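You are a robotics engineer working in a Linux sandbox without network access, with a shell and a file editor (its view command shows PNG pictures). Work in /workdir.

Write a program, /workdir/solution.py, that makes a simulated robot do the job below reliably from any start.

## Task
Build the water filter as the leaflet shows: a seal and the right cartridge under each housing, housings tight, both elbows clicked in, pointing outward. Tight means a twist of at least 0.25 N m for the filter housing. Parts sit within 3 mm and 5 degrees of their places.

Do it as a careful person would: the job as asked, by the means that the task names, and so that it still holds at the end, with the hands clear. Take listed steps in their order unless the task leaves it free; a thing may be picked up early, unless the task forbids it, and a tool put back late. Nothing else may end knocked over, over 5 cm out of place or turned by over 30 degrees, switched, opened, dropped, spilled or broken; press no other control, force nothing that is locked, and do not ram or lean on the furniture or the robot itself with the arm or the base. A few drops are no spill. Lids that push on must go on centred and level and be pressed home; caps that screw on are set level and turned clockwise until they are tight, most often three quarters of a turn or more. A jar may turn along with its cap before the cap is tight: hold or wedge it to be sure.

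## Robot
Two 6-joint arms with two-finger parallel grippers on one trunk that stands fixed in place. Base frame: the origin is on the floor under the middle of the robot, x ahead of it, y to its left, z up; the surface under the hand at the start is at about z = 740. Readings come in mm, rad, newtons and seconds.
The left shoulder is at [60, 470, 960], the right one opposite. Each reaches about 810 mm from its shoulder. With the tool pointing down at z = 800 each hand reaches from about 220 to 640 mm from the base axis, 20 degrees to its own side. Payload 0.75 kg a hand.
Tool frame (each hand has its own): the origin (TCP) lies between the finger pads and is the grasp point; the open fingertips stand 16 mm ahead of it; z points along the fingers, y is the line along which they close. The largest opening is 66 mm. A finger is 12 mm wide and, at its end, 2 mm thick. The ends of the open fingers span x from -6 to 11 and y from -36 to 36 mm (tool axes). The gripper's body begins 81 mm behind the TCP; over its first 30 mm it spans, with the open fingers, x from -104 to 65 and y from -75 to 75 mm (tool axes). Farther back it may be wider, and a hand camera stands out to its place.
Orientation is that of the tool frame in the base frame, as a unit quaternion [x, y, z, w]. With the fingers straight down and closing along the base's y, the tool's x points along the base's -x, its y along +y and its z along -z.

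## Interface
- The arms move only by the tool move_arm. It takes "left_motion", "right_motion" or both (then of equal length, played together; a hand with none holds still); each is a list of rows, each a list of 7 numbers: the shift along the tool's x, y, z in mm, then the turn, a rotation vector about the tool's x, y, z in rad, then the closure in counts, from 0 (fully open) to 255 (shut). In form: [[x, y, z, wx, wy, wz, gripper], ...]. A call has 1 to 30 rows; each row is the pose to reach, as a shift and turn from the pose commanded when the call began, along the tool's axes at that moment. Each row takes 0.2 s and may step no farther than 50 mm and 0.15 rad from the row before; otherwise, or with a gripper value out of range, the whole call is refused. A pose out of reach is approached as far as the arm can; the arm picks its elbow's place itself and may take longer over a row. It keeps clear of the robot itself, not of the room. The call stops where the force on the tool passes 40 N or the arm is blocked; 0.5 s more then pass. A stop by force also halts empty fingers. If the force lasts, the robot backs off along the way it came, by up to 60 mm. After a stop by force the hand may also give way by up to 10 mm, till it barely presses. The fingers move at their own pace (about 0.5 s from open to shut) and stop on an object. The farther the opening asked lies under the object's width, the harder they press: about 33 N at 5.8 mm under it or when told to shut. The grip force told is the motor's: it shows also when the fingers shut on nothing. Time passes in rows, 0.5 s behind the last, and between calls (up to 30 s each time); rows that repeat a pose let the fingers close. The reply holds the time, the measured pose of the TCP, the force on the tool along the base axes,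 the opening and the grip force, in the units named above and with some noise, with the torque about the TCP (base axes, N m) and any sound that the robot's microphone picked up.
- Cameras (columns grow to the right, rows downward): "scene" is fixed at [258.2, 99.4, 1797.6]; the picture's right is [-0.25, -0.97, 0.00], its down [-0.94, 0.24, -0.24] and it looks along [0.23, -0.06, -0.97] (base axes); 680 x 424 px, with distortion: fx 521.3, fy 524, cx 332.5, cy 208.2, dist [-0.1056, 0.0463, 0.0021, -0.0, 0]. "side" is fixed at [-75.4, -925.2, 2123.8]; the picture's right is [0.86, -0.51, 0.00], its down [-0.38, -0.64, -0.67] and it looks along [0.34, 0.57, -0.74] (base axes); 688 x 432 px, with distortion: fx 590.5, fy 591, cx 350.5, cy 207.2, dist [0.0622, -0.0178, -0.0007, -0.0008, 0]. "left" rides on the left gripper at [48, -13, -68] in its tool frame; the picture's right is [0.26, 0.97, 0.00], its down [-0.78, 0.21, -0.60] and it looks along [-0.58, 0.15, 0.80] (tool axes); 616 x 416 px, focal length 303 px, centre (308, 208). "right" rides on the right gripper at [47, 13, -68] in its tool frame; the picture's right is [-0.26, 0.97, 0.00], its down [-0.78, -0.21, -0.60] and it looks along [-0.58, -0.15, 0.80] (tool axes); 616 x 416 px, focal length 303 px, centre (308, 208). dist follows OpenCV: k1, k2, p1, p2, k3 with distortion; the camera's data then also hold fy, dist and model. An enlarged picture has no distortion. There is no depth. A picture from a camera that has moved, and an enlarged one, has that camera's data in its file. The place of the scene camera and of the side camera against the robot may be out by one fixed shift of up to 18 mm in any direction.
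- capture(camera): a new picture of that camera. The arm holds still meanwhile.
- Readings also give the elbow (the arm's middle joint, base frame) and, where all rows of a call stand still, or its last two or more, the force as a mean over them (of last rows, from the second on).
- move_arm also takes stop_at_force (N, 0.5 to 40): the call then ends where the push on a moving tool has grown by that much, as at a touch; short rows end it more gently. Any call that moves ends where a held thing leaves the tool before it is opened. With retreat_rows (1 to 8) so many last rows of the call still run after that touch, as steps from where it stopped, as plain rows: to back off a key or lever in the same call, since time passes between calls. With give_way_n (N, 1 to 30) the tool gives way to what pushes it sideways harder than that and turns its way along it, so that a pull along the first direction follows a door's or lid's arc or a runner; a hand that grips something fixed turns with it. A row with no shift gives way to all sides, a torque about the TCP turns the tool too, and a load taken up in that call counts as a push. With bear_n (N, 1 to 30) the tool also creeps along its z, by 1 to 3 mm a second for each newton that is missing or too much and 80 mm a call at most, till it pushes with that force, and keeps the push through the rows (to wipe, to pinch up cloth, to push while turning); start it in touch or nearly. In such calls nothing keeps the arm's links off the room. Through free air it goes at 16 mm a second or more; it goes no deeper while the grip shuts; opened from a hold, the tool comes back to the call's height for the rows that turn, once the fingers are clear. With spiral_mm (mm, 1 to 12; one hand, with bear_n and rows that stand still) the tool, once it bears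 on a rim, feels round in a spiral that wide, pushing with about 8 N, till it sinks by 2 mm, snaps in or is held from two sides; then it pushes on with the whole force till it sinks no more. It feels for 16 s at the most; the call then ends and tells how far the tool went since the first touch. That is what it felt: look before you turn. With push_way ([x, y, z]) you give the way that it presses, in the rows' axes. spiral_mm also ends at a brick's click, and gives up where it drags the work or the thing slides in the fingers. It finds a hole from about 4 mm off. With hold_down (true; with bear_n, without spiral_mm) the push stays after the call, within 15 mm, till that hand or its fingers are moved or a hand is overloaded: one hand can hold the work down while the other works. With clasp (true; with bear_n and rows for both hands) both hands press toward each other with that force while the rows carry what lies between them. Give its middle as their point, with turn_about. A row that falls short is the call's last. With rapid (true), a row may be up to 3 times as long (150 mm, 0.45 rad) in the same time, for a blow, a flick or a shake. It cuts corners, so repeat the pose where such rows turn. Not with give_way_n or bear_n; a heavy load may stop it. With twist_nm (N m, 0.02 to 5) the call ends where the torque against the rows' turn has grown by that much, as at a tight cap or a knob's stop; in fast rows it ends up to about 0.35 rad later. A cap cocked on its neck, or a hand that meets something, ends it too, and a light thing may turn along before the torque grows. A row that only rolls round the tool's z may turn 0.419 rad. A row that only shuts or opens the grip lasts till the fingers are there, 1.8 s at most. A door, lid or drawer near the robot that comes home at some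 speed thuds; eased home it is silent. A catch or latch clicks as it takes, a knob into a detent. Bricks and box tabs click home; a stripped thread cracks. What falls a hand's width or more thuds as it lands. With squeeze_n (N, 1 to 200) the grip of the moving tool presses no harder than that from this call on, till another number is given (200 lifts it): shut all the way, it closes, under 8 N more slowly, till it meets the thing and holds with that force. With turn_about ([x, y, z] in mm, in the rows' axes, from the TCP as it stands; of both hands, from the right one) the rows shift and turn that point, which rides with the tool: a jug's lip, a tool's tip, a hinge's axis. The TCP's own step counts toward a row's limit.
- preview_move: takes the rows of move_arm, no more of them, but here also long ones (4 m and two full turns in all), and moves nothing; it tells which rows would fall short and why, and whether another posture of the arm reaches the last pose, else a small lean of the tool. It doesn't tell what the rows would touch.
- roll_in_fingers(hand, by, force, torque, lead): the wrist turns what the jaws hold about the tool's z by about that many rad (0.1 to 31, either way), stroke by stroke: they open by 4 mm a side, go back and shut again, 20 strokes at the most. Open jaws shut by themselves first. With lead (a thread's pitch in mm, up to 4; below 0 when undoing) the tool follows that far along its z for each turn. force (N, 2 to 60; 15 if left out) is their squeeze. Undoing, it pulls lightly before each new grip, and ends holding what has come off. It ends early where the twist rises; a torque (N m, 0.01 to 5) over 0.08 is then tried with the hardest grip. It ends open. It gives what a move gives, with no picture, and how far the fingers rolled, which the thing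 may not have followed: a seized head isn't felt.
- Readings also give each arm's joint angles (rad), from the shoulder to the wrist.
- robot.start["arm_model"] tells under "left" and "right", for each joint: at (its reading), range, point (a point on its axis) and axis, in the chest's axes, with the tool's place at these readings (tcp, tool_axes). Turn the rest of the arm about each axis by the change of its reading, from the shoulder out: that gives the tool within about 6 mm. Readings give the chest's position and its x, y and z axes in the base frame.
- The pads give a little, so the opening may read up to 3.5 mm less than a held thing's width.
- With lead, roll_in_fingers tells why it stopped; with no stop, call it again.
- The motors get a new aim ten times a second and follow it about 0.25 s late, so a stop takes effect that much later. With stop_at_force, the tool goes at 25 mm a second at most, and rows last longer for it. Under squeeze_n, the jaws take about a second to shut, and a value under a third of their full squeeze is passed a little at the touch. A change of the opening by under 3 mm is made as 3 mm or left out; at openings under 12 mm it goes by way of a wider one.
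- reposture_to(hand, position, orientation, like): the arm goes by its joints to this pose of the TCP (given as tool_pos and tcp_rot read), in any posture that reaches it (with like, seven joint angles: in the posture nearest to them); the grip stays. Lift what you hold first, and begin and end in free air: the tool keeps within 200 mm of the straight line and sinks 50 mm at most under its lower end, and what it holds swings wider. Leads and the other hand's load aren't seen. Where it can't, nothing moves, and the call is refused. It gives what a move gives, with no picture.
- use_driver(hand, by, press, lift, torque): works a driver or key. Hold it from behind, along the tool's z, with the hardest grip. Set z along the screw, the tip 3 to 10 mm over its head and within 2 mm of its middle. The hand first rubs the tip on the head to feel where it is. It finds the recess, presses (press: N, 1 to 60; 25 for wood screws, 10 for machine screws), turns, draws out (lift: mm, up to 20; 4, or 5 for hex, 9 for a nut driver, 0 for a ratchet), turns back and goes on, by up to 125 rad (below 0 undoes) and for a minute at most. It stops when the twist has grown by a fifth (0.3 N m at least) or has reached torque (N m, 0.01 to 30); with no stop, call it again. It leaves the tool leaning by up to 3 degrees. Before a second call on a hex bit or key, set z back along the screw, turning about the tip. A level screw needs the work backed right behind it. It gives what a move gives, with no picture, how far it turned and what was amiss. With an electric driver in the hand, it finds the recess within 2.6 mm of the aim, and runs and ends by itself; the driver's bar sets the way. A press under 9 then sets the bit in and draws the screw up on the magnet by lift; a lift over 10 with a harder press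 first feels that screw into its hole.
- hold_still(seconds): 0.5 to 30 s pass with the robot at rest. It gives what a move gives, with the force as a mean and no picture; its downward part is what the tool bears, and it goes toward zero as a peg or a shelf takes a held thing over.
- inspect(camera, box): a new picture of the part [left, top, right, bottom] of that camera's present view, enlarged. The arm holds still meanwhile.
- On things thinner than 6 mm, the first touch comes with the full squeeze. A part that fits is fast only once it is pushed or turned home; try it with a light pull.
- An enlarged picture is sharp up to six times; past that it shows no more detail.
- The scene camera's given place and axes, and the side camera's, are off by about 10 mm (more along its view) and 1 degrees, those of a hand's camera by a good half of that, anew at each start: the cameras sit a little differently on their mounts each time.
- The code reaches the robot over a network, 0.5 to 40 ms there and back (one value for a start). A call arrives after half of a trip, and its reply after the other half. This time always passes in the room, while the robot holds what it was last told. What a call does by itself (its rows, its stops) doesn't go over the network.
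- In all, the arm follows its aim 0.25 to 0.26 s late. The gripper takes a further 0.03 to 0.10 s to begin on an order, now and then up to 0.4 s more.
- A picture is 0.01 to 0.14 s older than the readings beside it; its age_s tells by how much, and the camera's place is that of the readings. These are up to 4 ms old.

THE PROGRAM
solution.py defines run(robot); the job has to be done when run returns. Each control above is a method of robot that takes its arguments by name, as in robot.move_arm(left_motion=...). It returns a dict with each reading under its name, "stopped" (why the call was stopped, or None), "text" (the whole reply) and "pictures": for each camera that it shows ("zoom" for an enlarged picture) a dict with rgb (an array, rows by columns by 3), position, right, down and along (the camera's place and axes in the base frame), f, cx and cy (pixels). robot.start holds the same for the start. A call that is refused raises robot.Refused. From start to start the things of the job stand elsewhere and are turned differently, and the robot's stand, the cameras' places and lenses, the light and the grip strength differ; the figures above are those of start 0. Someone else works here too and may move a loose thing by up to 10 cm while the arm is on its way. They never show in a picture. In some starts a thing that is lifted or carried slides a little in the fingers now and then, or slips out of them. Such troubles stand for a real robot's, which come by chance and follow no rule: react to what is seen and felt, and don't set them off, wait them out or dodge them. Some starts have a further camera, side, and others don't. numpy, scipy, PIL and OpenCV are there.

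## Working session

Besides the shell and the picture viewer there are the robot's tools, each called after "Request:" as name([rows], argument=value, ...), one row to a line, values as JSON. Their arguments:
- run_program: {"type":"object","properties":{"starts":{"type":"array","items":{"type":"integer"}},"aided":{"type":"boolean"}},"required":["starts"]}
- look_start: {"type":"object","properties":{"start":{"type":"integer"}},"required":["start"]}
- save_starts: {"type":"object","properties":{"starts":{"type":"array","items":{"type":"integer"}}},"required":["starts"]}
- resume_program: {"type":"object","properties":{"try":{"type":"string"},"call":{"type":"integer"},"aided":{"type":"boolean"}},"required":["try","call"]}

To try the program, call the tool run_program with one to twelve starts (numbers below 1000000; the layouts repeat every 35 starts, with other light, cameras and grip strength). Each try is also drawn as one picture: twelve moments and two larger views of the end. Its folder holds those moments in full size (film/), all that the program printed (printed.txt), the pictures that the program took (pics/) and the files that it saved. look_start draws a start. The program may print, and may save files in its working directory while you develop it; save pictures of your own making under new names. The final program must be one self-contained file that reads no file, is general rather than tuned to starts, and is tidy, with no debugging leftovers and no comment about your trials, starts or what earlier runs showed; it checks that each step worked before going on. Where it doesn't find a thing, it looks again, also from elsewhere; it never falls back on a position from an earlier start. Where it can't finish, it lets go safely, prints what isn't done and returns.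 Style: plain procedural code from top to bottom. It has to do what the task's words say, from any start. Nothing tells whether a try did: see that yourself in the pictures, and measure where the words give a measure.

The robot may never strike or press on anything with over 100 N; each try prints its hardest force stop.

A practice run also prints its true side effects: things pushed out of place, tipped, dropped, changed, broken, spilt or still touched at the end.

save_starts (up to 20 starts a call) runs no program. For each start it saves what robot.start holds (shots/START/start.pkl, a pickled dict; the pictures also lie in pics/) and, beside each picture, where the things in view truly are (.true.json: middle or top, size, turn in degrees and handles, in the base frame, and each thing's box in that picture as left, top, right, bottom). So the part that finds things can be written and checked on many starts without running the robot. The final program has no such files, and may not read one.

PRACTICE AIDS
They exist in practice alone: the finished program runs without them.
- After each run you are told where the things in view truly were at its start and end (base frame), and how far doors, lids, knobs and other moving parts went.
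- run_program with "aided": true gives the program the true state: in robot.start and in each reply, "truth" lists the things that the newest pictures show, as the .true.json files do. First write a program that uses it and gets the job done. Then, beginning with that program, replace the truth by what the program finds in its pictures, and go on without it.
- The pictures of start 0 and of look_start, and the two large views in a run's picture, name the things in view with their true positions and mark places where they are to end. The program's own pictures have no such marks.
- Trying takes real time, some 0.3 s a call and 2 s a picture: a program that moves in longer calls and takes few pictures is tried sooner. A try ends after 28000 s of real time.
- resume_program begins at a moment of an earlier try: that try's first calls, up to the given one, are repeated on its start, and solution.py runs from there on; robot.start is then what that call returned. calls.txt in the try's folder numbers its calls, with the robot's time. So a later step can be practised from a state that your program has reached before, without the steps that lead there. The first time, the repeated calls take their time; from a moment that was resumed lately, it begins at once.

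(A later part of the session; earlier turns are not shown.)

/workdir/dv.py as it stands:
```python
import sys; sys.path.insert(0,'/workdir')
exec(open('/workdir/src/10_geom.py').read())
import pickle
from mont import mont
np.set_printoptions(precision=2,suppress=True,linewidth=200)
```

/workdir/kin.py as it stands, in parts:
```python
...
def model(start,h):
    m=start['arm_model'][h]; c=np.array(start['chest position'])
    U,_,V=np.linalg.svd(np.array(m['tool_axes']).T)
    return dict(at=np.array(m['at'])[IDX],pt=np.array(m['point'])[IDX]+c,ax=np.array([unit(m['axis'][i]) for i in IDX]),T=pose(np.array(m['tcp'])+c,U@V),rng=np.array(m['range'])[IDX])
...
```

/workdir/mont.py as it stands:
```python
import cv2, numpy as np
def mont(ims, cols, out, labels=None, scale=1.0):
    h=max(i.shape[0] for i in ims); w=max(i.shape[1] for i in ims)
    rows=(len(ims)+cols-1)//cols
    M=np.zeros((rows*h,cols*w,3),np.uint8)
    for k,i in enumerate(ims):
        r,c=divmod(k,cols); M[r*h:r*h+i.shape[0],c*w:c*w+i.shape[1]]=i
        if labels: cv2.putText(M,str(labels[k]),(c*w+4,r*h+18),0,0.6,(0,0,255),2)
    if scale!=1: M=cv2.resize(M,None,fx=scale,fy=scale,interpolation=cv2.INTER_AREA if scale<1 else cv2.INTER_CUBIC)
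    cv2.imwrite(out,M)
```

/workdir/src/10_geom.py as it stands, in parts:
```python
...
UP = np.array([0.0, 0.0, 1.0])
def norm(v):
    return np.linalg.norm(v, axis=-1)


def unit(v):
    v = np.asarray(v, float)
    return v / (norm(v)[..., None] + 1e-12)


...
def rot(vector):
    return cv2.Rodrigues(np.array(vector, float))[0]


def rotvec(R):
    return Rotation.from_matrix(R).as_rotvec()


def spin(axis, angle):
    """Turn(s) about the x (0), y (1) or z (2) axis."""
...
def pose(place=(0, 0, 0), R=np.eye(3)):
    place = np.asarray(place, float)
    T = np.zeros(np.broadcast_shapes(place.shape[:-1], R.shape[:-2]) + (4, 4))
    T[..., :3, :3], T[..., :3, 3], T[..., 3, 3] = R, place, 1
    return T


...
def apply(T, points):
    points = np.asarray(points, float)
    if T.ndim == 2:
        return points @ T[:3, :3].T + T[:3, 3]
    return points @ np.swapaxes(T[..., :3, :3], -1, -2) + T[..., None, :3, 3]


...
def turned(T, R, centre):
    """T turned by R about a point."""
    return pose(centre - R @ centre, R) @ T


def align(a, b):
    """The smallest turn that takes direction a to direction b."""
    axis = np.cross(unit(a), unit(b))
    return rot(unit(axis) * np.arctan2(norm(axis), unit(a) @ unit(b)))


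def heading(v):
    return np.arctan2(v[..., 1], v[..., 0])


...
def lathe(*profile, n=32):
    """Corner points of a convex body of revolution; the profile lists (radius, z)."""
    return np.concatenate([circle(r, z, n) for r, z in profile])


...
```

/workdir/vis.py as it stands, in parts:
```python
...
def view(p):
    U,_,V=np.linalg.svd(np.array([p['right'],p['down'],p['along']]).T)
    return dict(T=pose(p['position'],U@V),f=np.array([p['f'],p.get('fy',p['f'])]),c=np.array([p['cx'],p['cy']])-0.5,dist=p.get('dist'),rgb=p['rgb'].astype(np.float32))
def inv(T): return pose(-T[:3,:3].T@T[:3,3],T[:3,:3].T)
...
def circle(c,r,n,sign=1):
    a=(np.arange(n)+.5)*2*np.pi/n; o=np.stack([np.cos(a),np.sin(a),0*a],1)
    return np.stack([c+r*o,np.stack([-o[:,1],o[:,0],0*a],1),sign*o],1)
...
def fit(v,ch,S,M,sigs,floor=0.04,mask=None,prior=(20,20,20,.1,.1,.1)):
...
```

View /workdir/v/a.png

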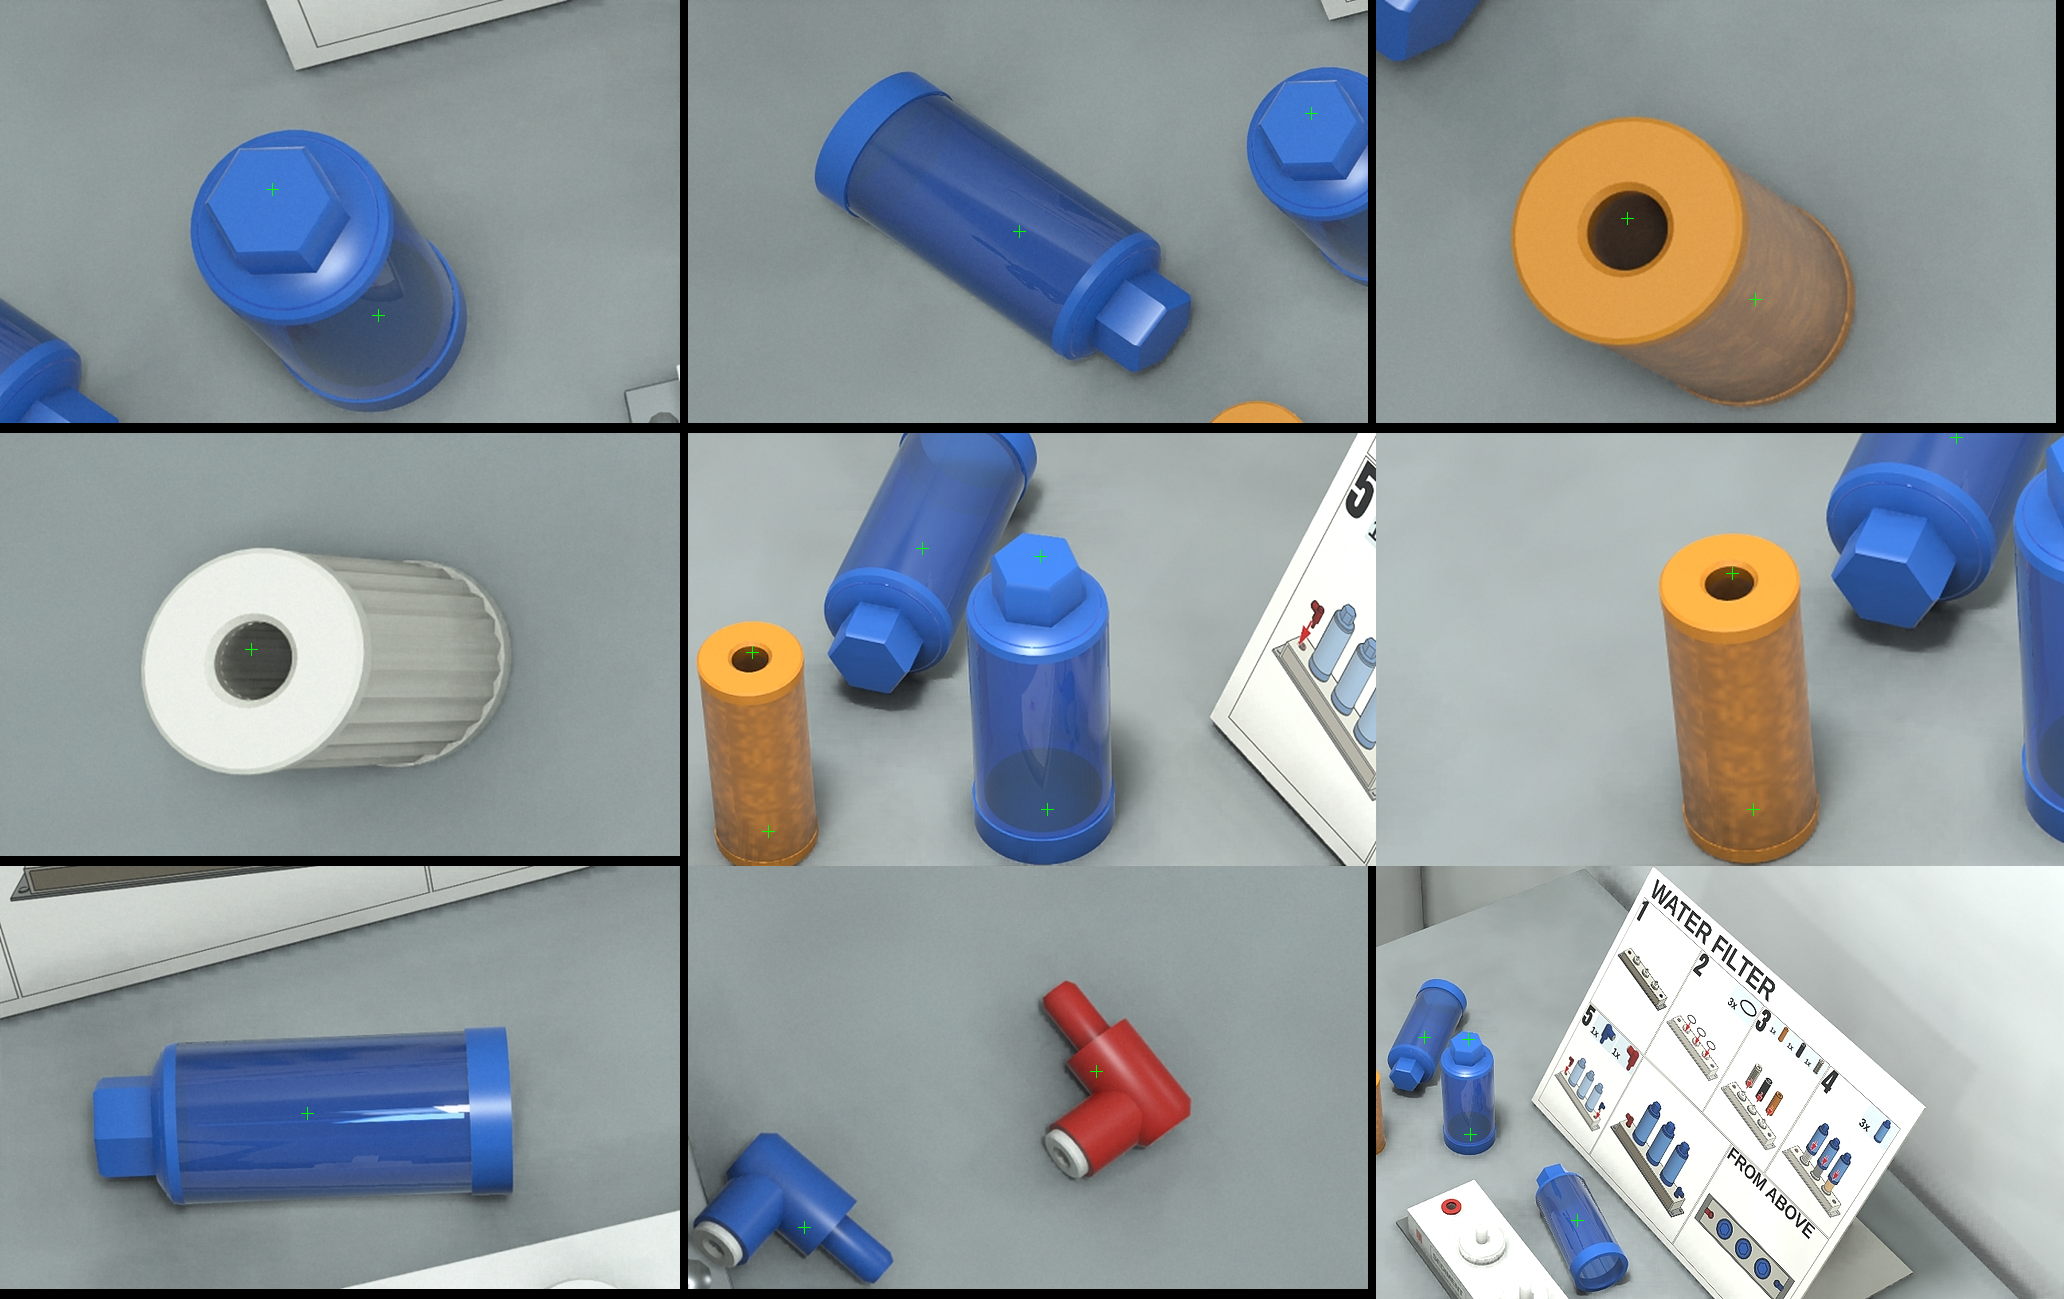

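```bash
cd /workdir; cat > src/30_vision.py <<'E'


# ---------------------------------------------------------------- cameras and outline fitting

def as_view(picture, T=None):
    """A picture with its lens data; T replaces the camera pose that came with it."""
    if T is None:
        U, _, V = np.linalg.svd(np.array([picture["right"], picture["down"], picture["along"]]).T)
        T = pose(picture["position"], U @ V)
    dist = picture.get("dist")
    return Record(T=T, f=np.array([picture["f"], picture.get("fy", picture["f"])], float),
                  centre=np.array([picture["cx"], picture["cy"]]) - 0.5,
                  dist=None if dist is None else np.array(dist, float),
                  rgb=np.asarray(picture["rgb"], np.float32), channels={}, hidden=None)


def pixel(view, points):
    """Pixels of points given in the camera's own frame."""
    x = points[..., :2] / np.maximum(points[..., 2:], 1.0)
    if view.dist is not None:
        k1, k2, p1, p2, k3 = view.dist
        a, b = x[..., 0], x[..., 1]
        r = np.minimum(a * a + b * b, 1.5)
        gain = 1 + r * (k1 + r * (k2 + r * k3))
        x = np.stack([a * gain + 2 * p1 * a * b + p2 * (r + 2 * a * a),
                      b * gain + p1 * (r + 2 * b * b) + 2 * p2 * a * b], -1)
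    return x * view.f + view.centre


def project(view, points):
    return pixel(view, apply(inv(view.T), points))


def at_height(view, pixels, z):
    """Where the rays through these pixels meet the level z."""
    x = (np.asarray(pixels, float) - view.centre) / view.f
    if view.dist is not None:
        x = cv2.undistortPoints(x.reshape(-1, 1, 2), np.eye(3), view.dist).reshape(x.shape)
    ray = np.concatenate([x, np.ones_like(x[..., :1])], -1) @ view.T[:3, :3].T
    return view.T[:3, 3] + ray * (z - view.T[2, 3]) / ray[..., 2:]


def in_picture(view, u, margin=3):
    size = np.array(view.rgb.shape[1::-1])
    return ((u > margin) & (u < size - 1 - margin)).all(-1)


def sample(image, u):
    """Image values at (fractional) pixels."""
    flat = u.reshape(-1, 2).astype(np.float32)
    grid = np.pad(flat, ((0, -len(flat) % 512 + 512), (0, 0))).reshape(-1, 512, 2)
    values = cv2.remap(image, grid, None, cv2.INTER_LINEAR, borderMode=cv2.BORDER_REPLICATE)
    return values.reshape((-1,) + image.shape[2:])[:len(flat)].reshape(u.shape[:-1] + image.shape[2:])


def channel(view, colour):
    """An image that is high on things of this colour."""
    if colour not in view.channels:
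        r, g, b = np.moveaxis(cv2.GaussianBlur(view.rgb, (0, 0), 0.7), 2, 0)
        grey = (r + g + b) / 3
        if colour == "blue":
            image = (b - r) / (0.5 * (b + r) + 90)
        elif colour == "red":
            image = (r - g) / (0.5 * (r + g) + 90)
        elif colour == "orange":
            image = (r - b) / (0.5 * (r + b) + 90)
        elif colour == "white":
            image = np.log(np.minimum(np.minimum(r, g), b) + 120) * 1.6
        else:
            image = -np.log(np.maximum(np.maximum(r, g), b) + 60) * 1.2
        view.channels[colour] = image.astype(np.float32)
    return view.channels[colour]


def hulls(view, M, pieces):
    """For each convex piece at pose M (camera frame): its outline's corners, own and in pixels."""
    result = []
    for piece in pieces:
        seen = apply(M, piece)
        if seen[:, 2].min() < 8:
            continue
        u = pixel(view, seen)
        order = cv2.convexHull(u.astype(np.float32), clockwise=False, returnPoints=False)[:, 0]
        if len(order) > 2:
            result.append((piece[order], u[order], seen[order, 2]))
    return result


def covered(u, corners, margin=0.0):
    """Which pixels lie within a convex outline, grown by the margin."""
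    edge = unit(np.roll(corners, -1, 0) - corners)
    normal = np.stack([edge[:, 1], -edge[:, 0]], 1)
    return (u @ normal.T - (corners * normal).sum(1)).max(1) < margin


def silhouette(view, M, pieces, count=160):
    """Points on the outer outline of convex pieces, with their outward normals in the picture."""
    shapes = hulls(view, M, pieces)
    points, normals = [np.zeros((0, 3))], [np.zeros((0, 2))]
    if shapes:
        extent = np.ptp(np.clip(np.concatenate([s[1] for s in shapes]), 0, 700), axis=0)
        spacing = max(2 * extent.sum() / count, 0.7)
    for k, (own, u, depth) in enumerate(shapes):
        step = np.roll(u, -1, 0) - u
        run = np.r_[0, np.cumsum(norm(step))]
        along = np.arange(spacing / 2, run[-1], spacing)
        i = np.searchsorted(run, along, "right") - 1
        j = (i + 1) % len(u)
        t = (along - run[i]) / (run[i + 1] - run[i])
        normal = unit(np.stack([step[i, 1], -step[i, 0]], 1))
        outside = u[i] + t[:, None] * step[i] + 0.6 * normal
        keep = in_picture(view, outside)
        for other, shape in enumerate(shapes):
            if other != k:
                keep &= ~covered(outside, shape[1])
        t = t * depth[i] / (t * depth[i] + (1 - t) * depth[j])
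        points.append((own[i] + t[:, None] * (own[j] - own[i]))[keep])
        normals.append(normal[keep])
    return np.concatenate(points), np.concatenate(normals)


def crease(view, M, marks):
    """The same for fixed edges; each mark is a point, its tangent and the way to the low side."""
    seen = apply(M, marks[:, 0])
    u = pixel(view, seen)
    tangent, low = (pixel(view, seen + 0.1 * marks[:, k] @ M[:3, :3].T) - u for k in (1, 2))
    normal = unit(np.stack([tangent[:, 1], -tangent[:, 0]], 1))
    normal *= np.sign((normal * low).sum(1))[:, None]
    keep = (seen[:, 2] > 8) & in_picture(view, u)
    return marks[keep, 0], normal[keep]


def round_marks(centre, radius, n, sign=1):
    out = circle(1, 0, n)
    return np.stack([centre + radius * out, np.cross(UP, out), sign * out], 1)


def straight_marks(a, b, low, n):
    a, b = np.array(a, float), np.array(b, float)
    t = (np.arange(n)[:, None] + 0.5) / n
    return np.stack([a + (b - a) * t, np.tile(unit(b - a), (n, 1)), np.tile(low, (n, 1))], 1)


def torus_marks(M, radius, tube, n=64):
    """Inner and outer outline of a ring as the camera sees it."""
    middle = circle(radius, tube, n)
    tangent = np.cross(UP, circle(1, 0, n))
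    across = unit(np.cross(tangent, middle - inv(M)[:3, 3]))
    return np.concatenate([np.stack([middle + s * tube * across, tangent, s * across], 1) for s in (1, -1)])


def outline(view, M, model, count=160):
    """Edge points of a model at pose M (camera frame) that nothing known hides."""
    if model.torus:
        points, normals = crease(view, M, torus_marks(M, *model.torus))
    elif model.marks is not None:
        points, normals = crease(view, M, model.marks)
    else:
        points, normals = silhouette(view, M, model.pieces, count)
    u = pixel(view, apply(M, points))
    if view.hidden is not None and len(u):
        keep = sample(view.hidden, u) > apply(M, points)[:, 2]
        points, normals, u = points[keep], normals[keep], u[keep]
    return points, normals, u


def edge_offsets(view, model, u, normals, spread):
    """Distance along each normal to the likeliest edge, and how clear that edge is (0 to 1)."""
    reach = int(2.5 * spread + 3)
    s = np.arange(-reach, reach + 0.01, 0.5)
    profile = sample(channel(view, model.colour), u[:, None] + normals[:, None] * s[None, :, None])
    fall = profile[:, :-2] - profile[:, 2:]
    fall = np.abs(fall) if model.either_way else np.maximum(fall, 0)
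    s = s[1:-1]
    best = (fall ** 2 / (1 + fall / (4 * model.contrast)) * np.exp(-s ** 2 / (2 * spread ** 2))).argmax(1)
    weight = fall ** 2 * (np.abs(s[None] - s[best][:, None]) <= 1.6)
    strength = fall[np.arange(len(best)), best]
    return (weight * s).sum(1) / (weight.sum(1) + 1e-12), strength ** 2 / (strength ** 2 + model.contrast ** 2)


def edge_terms(view, T, model, spread):
    """Edge offsets of a model at pose T, their change with the model's own twist, and weights."""
    M = inv(view.T) @ T
    points, normals, u = outline(view, M, model)
    if len(points) < 4:
        return np.zeros(0), np.zeros((0, 6)), np.zeros(0)
    offsets, clear = edge_offsets(view, model, u, normals, spread)
    seen = apply(M, points)
    grad = np.stack([((pixel(view, seen + 0.01 * axis) - u) * normals).sum(1) / 0.01 for axis in M[:3, :3].T], 1)
    return offsets, np.hstack([grad, np.cross(points, grad)]), clear


def fit_pose(views, model, T, shift, turn, spreads=(8, 6, 4, 3, 2, 1.5, 1.2)):
    """Fits a model's outline to the views, from pose T.

    shift and turn say how far T may be off along and about the base axes. The result holds the
    pose, the share of the outline that lies on clear edges, and the information of the fit.
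    """
    prior = 1 / np.r_[np.broadcast_to(shift, 3), np.broadcast_to(turn, 3)] ** 2
    start = T
    for spread in spreads:
        terms = [edge_terms(view, T, model, spread) for view in views]
        offsets, J, clear = (np.concatenate(column) for column in zip(*terms))
        if len(offsets) < 12:
            return Record(T=start, share=0.0, count=0, info=np.zeros((6, 6)))
        J = J @ np.kron(np.eye(2), T[:3, :3].T)
        moved = np.r_[T[:3, 3] - start[:3, 3], rotvec(T[:3, :3] @ start[:3, :3].T)]
        x = np.zeros(6)
        for k in range(6):
            scale = spread * (1.0 if k < 2 else 0.5)
            weight = clear / (1 + ((offsets - J @ x) / scale) ** 2) ** 2 / spread ** 2
            info = J.T @ (J * weight[:, None])
            x = np.linalg.solve(info + np.diag(prior), J.T @ (weight * offsets) - prior * moved)
        T = pose(T[:3, 3] + x[:3], rot(x[3:]) @ T[:3, :3])
    good = (np.abs(offsets - J @ x) < spreads[-1]) & (clear > 0.35)
    return Record(T=T, share=good.mean(), count=int(good.sum()), info=info)


def edge_field(view, model, blur=1.0):
    """Direction in which the model's channel falls, of length near 1 on clear edges."""
    image = cv2.GaussianBlur(channel(view, model.colour), (0, 0), blur)
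    field = -np.dstack([cv2.Sobel(image, cv2.CV_32F, 1, 0), cv2.Sobel(image, cv2.CV_32F, 0, 1)]) / 8
    return field / (norm(field)[..., None] + model.contrast / 2)


def best_shift(view, model, T, reach):
    """The pose near T, moved across the line of sight, whose outline meets the most edges."""
    M = inv(view.T) @ T
    _, normals, u = outline(view, M, model)
    if len(u) < 12:
        return T
    field = edge_field(view, model, 1.5)
    if view.hidden is not None:
        field = field * (view.hidden > M[2, 3])[..., None]
    field = np.pad(field, ((reach, reach), (reach, reach), (0, 0)))
    side = 2 * reach + 1
    score = np.zeros((side, side), np.float32)
    for (x, y), normal in zip(np.round(u).astype(int), normals.astype(np.float32)):
        match = field[y:y + side, x:x + side] @ normal
        score += (np.abs(match) if model.either_way else np.maximum(match, 0)) ** 3
    step = np.array(np.unravel_index(score.argmax(), score.shape))[::-1] - reach
    before, after = (view.T[:3, :3] @ np.r_[(p - view.centre) / view.f, 1] for p in (u.mean(0), u.mean(0) + step))
    return turned(T, align(before, after), view.T[:3, 3])


def make_model(colour, pieces=(), marks=None, torus=None, contrast=0.04, either_way=False):
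    return Record(colour=colour, pieces=list(pieces), marks=marks, torus=torus, contrast=contrast,
                  either_way=either_way)
E
cat >> dv.py <<'E'
exec(open('/workdir/src/30_vision.py').read())
def draw(v,T,model,im=None,col=(0,255,0),z=1):
    if im is None: im=cv2.resize(np.ascontiguousarray(v.rgb[:,:,::-1]).astype(np.uint8),None,fx=z,fy=z,interpolation=cv2.INTER_CUBIC)
    _,n,u=outline(v,inv(v.T)@T,model)
    for p in u: cv2.circle(im,tuple(np.round(((p+.5)*z-.5)*16).astype(int)),12,col,-1,cv2.LINE_AA,4)
    return im
def shapefit(mk,g,free,items,spreads=(4,3,2,2,1.5,1.5,1.2,1.2,1.2)):
    """items: [views,T,shift,turn]; fits shape parameters with the poses marginalised"""
    g=np.array(g,float)
    for sp in spreads:
        H=np.eye(len(free))*0.3;b=np.zeros(len(free)); rs=[]
        for it in items:
            vs,T,sh,tu=it[:4]; m=mk(g,*it[4:]); T=it[1]=fit_pose(vs,m,T,sh,tu,(sp*1.5,sp,sp)).T
            D=[];J=[];G=[];W=[]
            for v in vs:
                d,j,c=edge_terms(v,T,m,sp); M=inv(v.T)@T; P,n,u=outline(v,M,m)
                if len(d)==0: continue
                cols=[]
                for k in free:
                    g2=g.copy(); g2[k]+=0.2; m2=mk(g2,*it[4:]); _,n2,u2=outline(v,M,m2,1500) if not m2.torus else outline(v,M,m2)
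                    i=(norm(u[:,None]-u2[None])+20*(1-n@n2.T)).argmin(1); cols.append(np.clip(((u2[i]-u)*n2[i]).sum(1)/0.2,-1.5*v.f[0]/M[2,3]*2,1.5*v.f[0]/M[2,3]*2))
                D.append(d);J.append(j@np.kron(np.eye(2),T[:3,:3].T));G.append(np.array(cols).T);W.append(c/(1+(d/sp)**2)**2)
            d,J,G,w=map(np.concatenate,(D,J,G,W))
            A=np.linalg.inv(J.T@(J*w[:,None])+np.diag(1/np.r_[np.broadcast_to(sh,3),np.broadcast_to(tu,3)]**2)); G=G-J@(A@(J.T@(G*w[:,None])))
            H+=G.T@(G*w[:,None]); b+=G.T@(w*d); rs.append(np.sqrt((w*d*d).sum()/w.sum()))
        g[free]+=np.linalg.solve(H,b)
    print(g,np.array(rs)); return g
E
cat > t10.py <<'E'
from dv import *
V0,Man=pickle.load(open('v8.pkl','rb')); L=pickle.load(open('runs/008_start0/log.pkl','rb'))
V=[as_view(l[2],v['T']) for l,v in zip(L,V0)]
def lying(c,yaw,half): # axis heading
    R=spin(2,np.radians(yaw))@spin(1,np.pi/2); return pose(np.array(c)-half*R[:,2],R)
def H(g): return make_model('blue',[lathe((g[0],0),(g[0],g[1])),lathe((g[2],g[1]),(g[2],g[3]),(g[4],g[5])),lathe((g[6],g[5]),(g[6],g[7]),n=6)])
g=[29,14,27.5,118,22,123,17.3,142]
hs=[[[V[20],V[29],V[31]],pose([564,261,740],spin(2,np.radians(-72))),5,[.01,.01,.5]],[[V[21],V[29]],lying([582,397,769],-106-45*0,71),5,.3],[[V[25],V[31],V[32]],lying([583,73,769],110,71),5,.3]]
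import vis
for k,(a,b) in ((1,((180,130),(470,325))),(2,((512,240),(95,262)))):
    v=V[21] if k==1 else V[25]; a,b=at_height(v,a,769),at_height(v,b,769); d=unit(b-a); print(np.degrees(heading(d)))
    best=max((fit_pose(hs[k][0],H(g),pose(a,spin(2,heading(d))@spin(1,np.pi/2)@spin(2,s)),10,.3,(16,12,8,6,4,3,2)) for s in (0,.35,.7)),key=lambda f:f.share); hs[k][1]=best.T
g=shapefit(H,g,list(range(8)),hs)
for h in hs: print(apply(h[1],[0,0,71]),h[1][:3,2])
I=[draw(v,h[1],H(g)) for h in hs for v in h[0][:2]]
def E(g,c):
    side=pose([0,0,g[6]],spin(1,np.pi/2))
    return make_model(c,[lathe((g[0],-g[1]),(g[2],-g[1]+g[3]),(g[2],0)),lathe((g[4],0),(g[4],g[5]-g[9]),(g[10],g[5])),apply(side,lathe((g[7],0),(g[7],g[8])))])
g=[3.5,16,4.8,2.5,9,28,19,7.5,22,2.5,6.5]
es=[]
for c,tip,top,br,vs in(('red',(367,122),(490,258),(385,280),[V[27],V[1]]),('blue',(192,405),(68,278),(35,372),[V[27],V[2]])):
    tip,top,br=(at_height(V[27],p,749) for p in(tip,top,br)); z=unit(top-tip); x=unit(br-tip-z*((br-tip)@z)); T=pose(tip+16*z,np.array([x,np.cross(z,x),z]).T)
    T=fit_pose(vs[:1],E(g,c),T,3,.1).T; T=fit_pose(vs,E(g,c),T,3,.1,(12,8,6,4,3,2)).T
    es.append([vs,T,5,.3,c])
g=shapefit(E,g,list(range(11)),es)
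for e in es: print(e[1][:3])
I+=[draw(v,e[1],E(g,e[4])) for e in es for v in e[0]][1:]
mont(I,3,'v/a.png')
def C(g): return make_model('orange',[lathe((g[0],0),(g[0],5)),lathe((g[1],5),(g[1],g[2]-5)),lathe((g[0],g[2]-5),(g[0],g[2]))])
cs=[[[V[22],V[30],V[29]],pose([460,309,740]),5,.05]]
shapefit(C,[20,19.5,102],[0,1,2],cs); print(cs[0][1][:3,3])
def R(g): return make_model('black',torus=(g[0],g[1]))
rs=[[[V[10],V[26],V[33]],pose([588,-307,758]),5,.05]]
rs[0][1]=fit_pose(rs[0][0],R([26.2,2]),rs[0][1],5,.02,(16,12,8,6,4)).T
shapefit(R,[26.2,2],[0,1],rs); print(rs[0][1][:3])
E
time python3 t10.py
```

```text
-136.7626812385039
79.7084419287264
[ 29.03  14.3   27.67 117.38  20.34 122.11  17.55 142.38] [0.41 0.34 0.4 ]
[564.97 263.11 807.09] [-0.01 -0.    1.  ]
[584.85 399.89 764.13] [-0.73 -0.68  0.01]
[584.47  74.23 765.17] [ 0.19  0.98 -0.01]
[ 3.24 15.67  4.66  2.03  8.95 28.2  18.12  7.85 21.98  3.11  6.32] [0.39 0.37]
[[  -0.38    0.03   -0.92  483.98]
 [   0.92    0.02   -0.38 -290.94]
 [   0.01   -1.     -0.03  744.25]]
[[  -0.55    0.1     0.83  452.73]
 [   0.82   -0.13    0.55 -214.08]
 [   0.16    0.99   -0.01  745.16]]
[ 20.96  20.49 100.7 ] [0.35]
[462.24 310.82 736.45]
[26.3  2. ] [0.48]
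[[   1.     -0.      0.01  590.37]
 [   0.      1.     -0.02 -305.56]
 [  -0.01    0.02    1.    754.18]]
real	0m7.860s
user	0m7.472s
sys	0m0.422s
```

View /workdir/v/a.png

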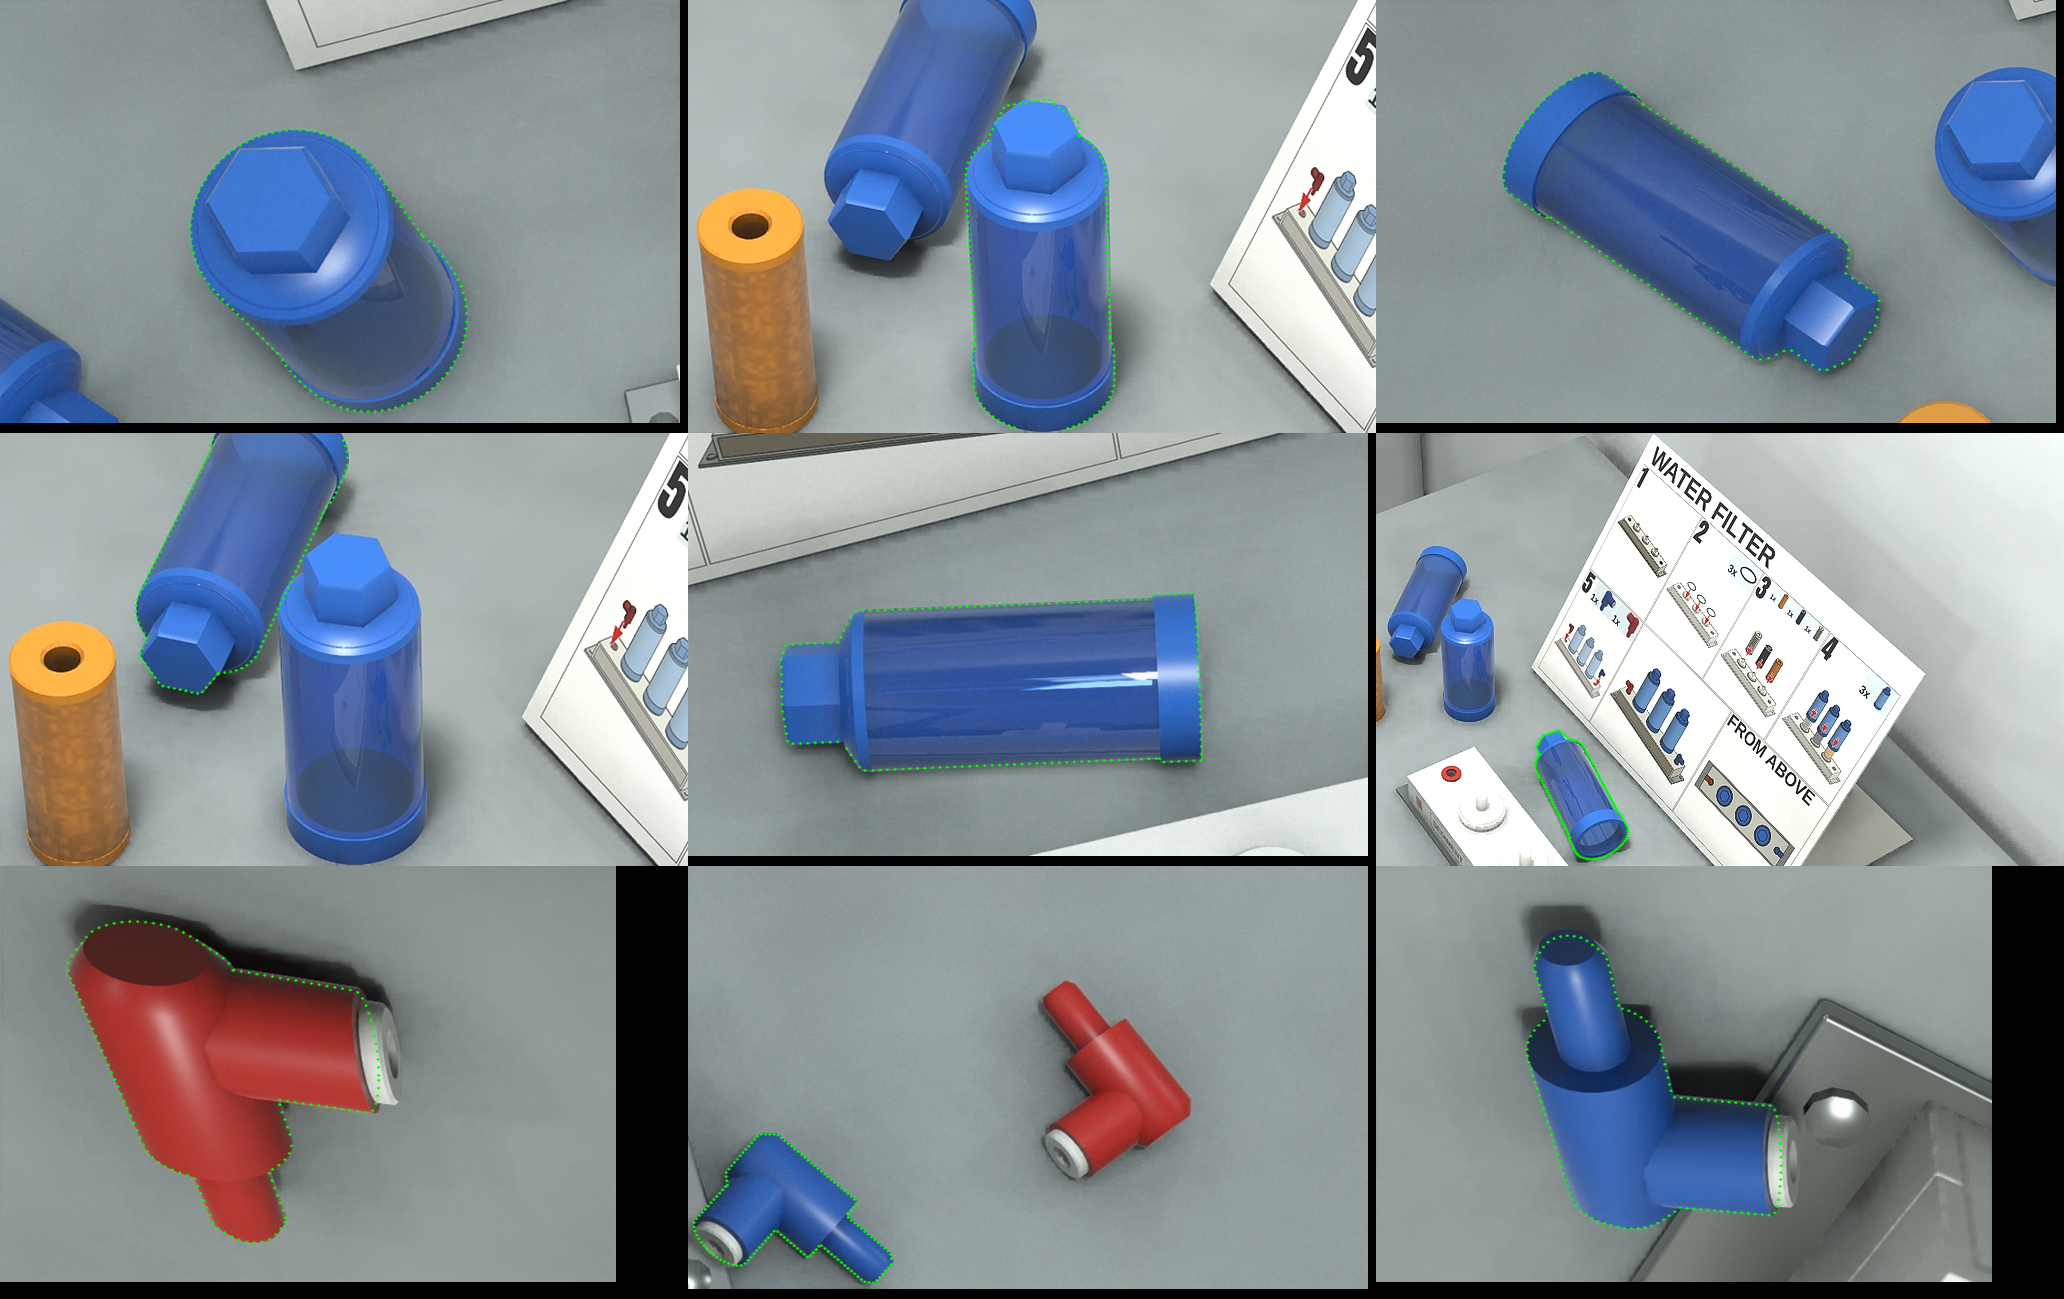

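```bash
cd /workdir && ls && cat src/10_geom.py
```

```text
__pycache__
cal1.pkl
dv.py
k2.py
kin.py
mont.py
pics
runs
shots
solution.py
src
start0
t1.py
t10.py
t2.py
t3.py
t4.py
t5.py
t6.py
t7.py
t8.py
t9.py
tab.py
v
v8.pkl
vis.py
"""Builds the water filter: seals, cartridges, housings and elbows, in the leaflet's order.

Lengths are in mm, angles in rad, poses are 4 x 4 matrices in the base frame. The fixed
manifold serves as the target against which the arms and the cameras are calibrated.
"""
from types import SimpleNamespace as Record

import cv2
import numpy as np
from scipy.spatial.transform import Rotation

# ---------------------------------------------------------------- geometry

UP = np.array([0.0, 0.0, 1.0])


def norm(v):
    return np.linalg.norm(v, axis=-1)


def unit(v):
    v = np.asarray(v, float)
    return v / (norm(v)[..., None] + 1e-12)


def wrap(angle, period=2 * np.pi):
    return (angle + period / 2) % period - period / 2


def rot(vector):
    return cv2.Rodrigues(np.array(vector, float))[0]


def rotvec(R):
    return Rotation.from_matrix(R).as_rotvec()


def spin(axis, angle):
    """Turn(s) about the x (0), y (1) or z (2) axis."""
    angle = np.asarray(angle, float)
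    R = np.zeros(angle.shape + (3, 3))
    i, j = (axis + 1) % 3, (axis + 2) % 3
    R[..., axis, axis] = 1
    R[..., i, i] = R[..., j, j] = np.cos(angle)
    R[..., j, i] = np.sin(angle)
    R[..., i, j] = -np.sin(angle)
    return R


def pose(place=(0, 0, 0), R=np.eye(3)):
    place = np.asarray(place, float)
    T = np.zeros(np.broadcast_shapes(place.shape[:-1], R.shape[:-2]) + (4, 4))
    T[..., :3, :3], T[..., :3, 3], T[..., 3, 3] = R, place, 1
    return T


def inv(T):
    return np.linalg.inv(T)


def twist(x):
    return pose(x[:3], rot(x[3:]))


def untwist(T):
    return np.r_[T[:3, 3], rotvec(T[:3, :3])]


def apply(T, points):
    points = np.asarray(points, float)
    if T.ndim == 2:
        return points @ T[:3, :3].T + T[:3, 3]
    return points @ np.swapaxes(T[..., :3, :3], -1, -2) + T[..., None, :3, 3]


def shifted(T, step):
    T = T.copy()
    T[..., :3, 3] += step
    return T


def turned(T, R, centre):
    """T turned by R about a point."""
    return pose(centre - R @ centre, R) @ T


def align(a, b):
    """The smallest turn that takes direction a to direction b."""
    axis = np.cross(unit(a), unit(b))
    return rot(unit(axis) * np.arctan2(norm(axis), unit(a) @ unit(b)))


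def heading(v):
    return np.arctan2(v[..., 1], v[..., 0])


def lean(T):
    """Angle of a pose's z axis from the vertical."""
    return np.arccos(np.clip(T[..., 2, 2], -1, 1))


def circle(radius, z, n=32):
    a = np.arange(n) * 2 * np.pi / n
    return np.stack([radius * np.cos(a), radius * np.sin(a), np.full(n, float(z))], 1)


def lathe(*profile, n=32):
    """Corner points of a convex body of revolution; the profile lists (radius, z)."""
    return np.concatenate([circle(r, z, n) for r, z in profile])


def cuboid(low, high):
    return np.array([[x, y, z] for x in (low[0], high[0]) for y in (low[1], high[1])
                     for z in (low[2], high[2])], float)
```

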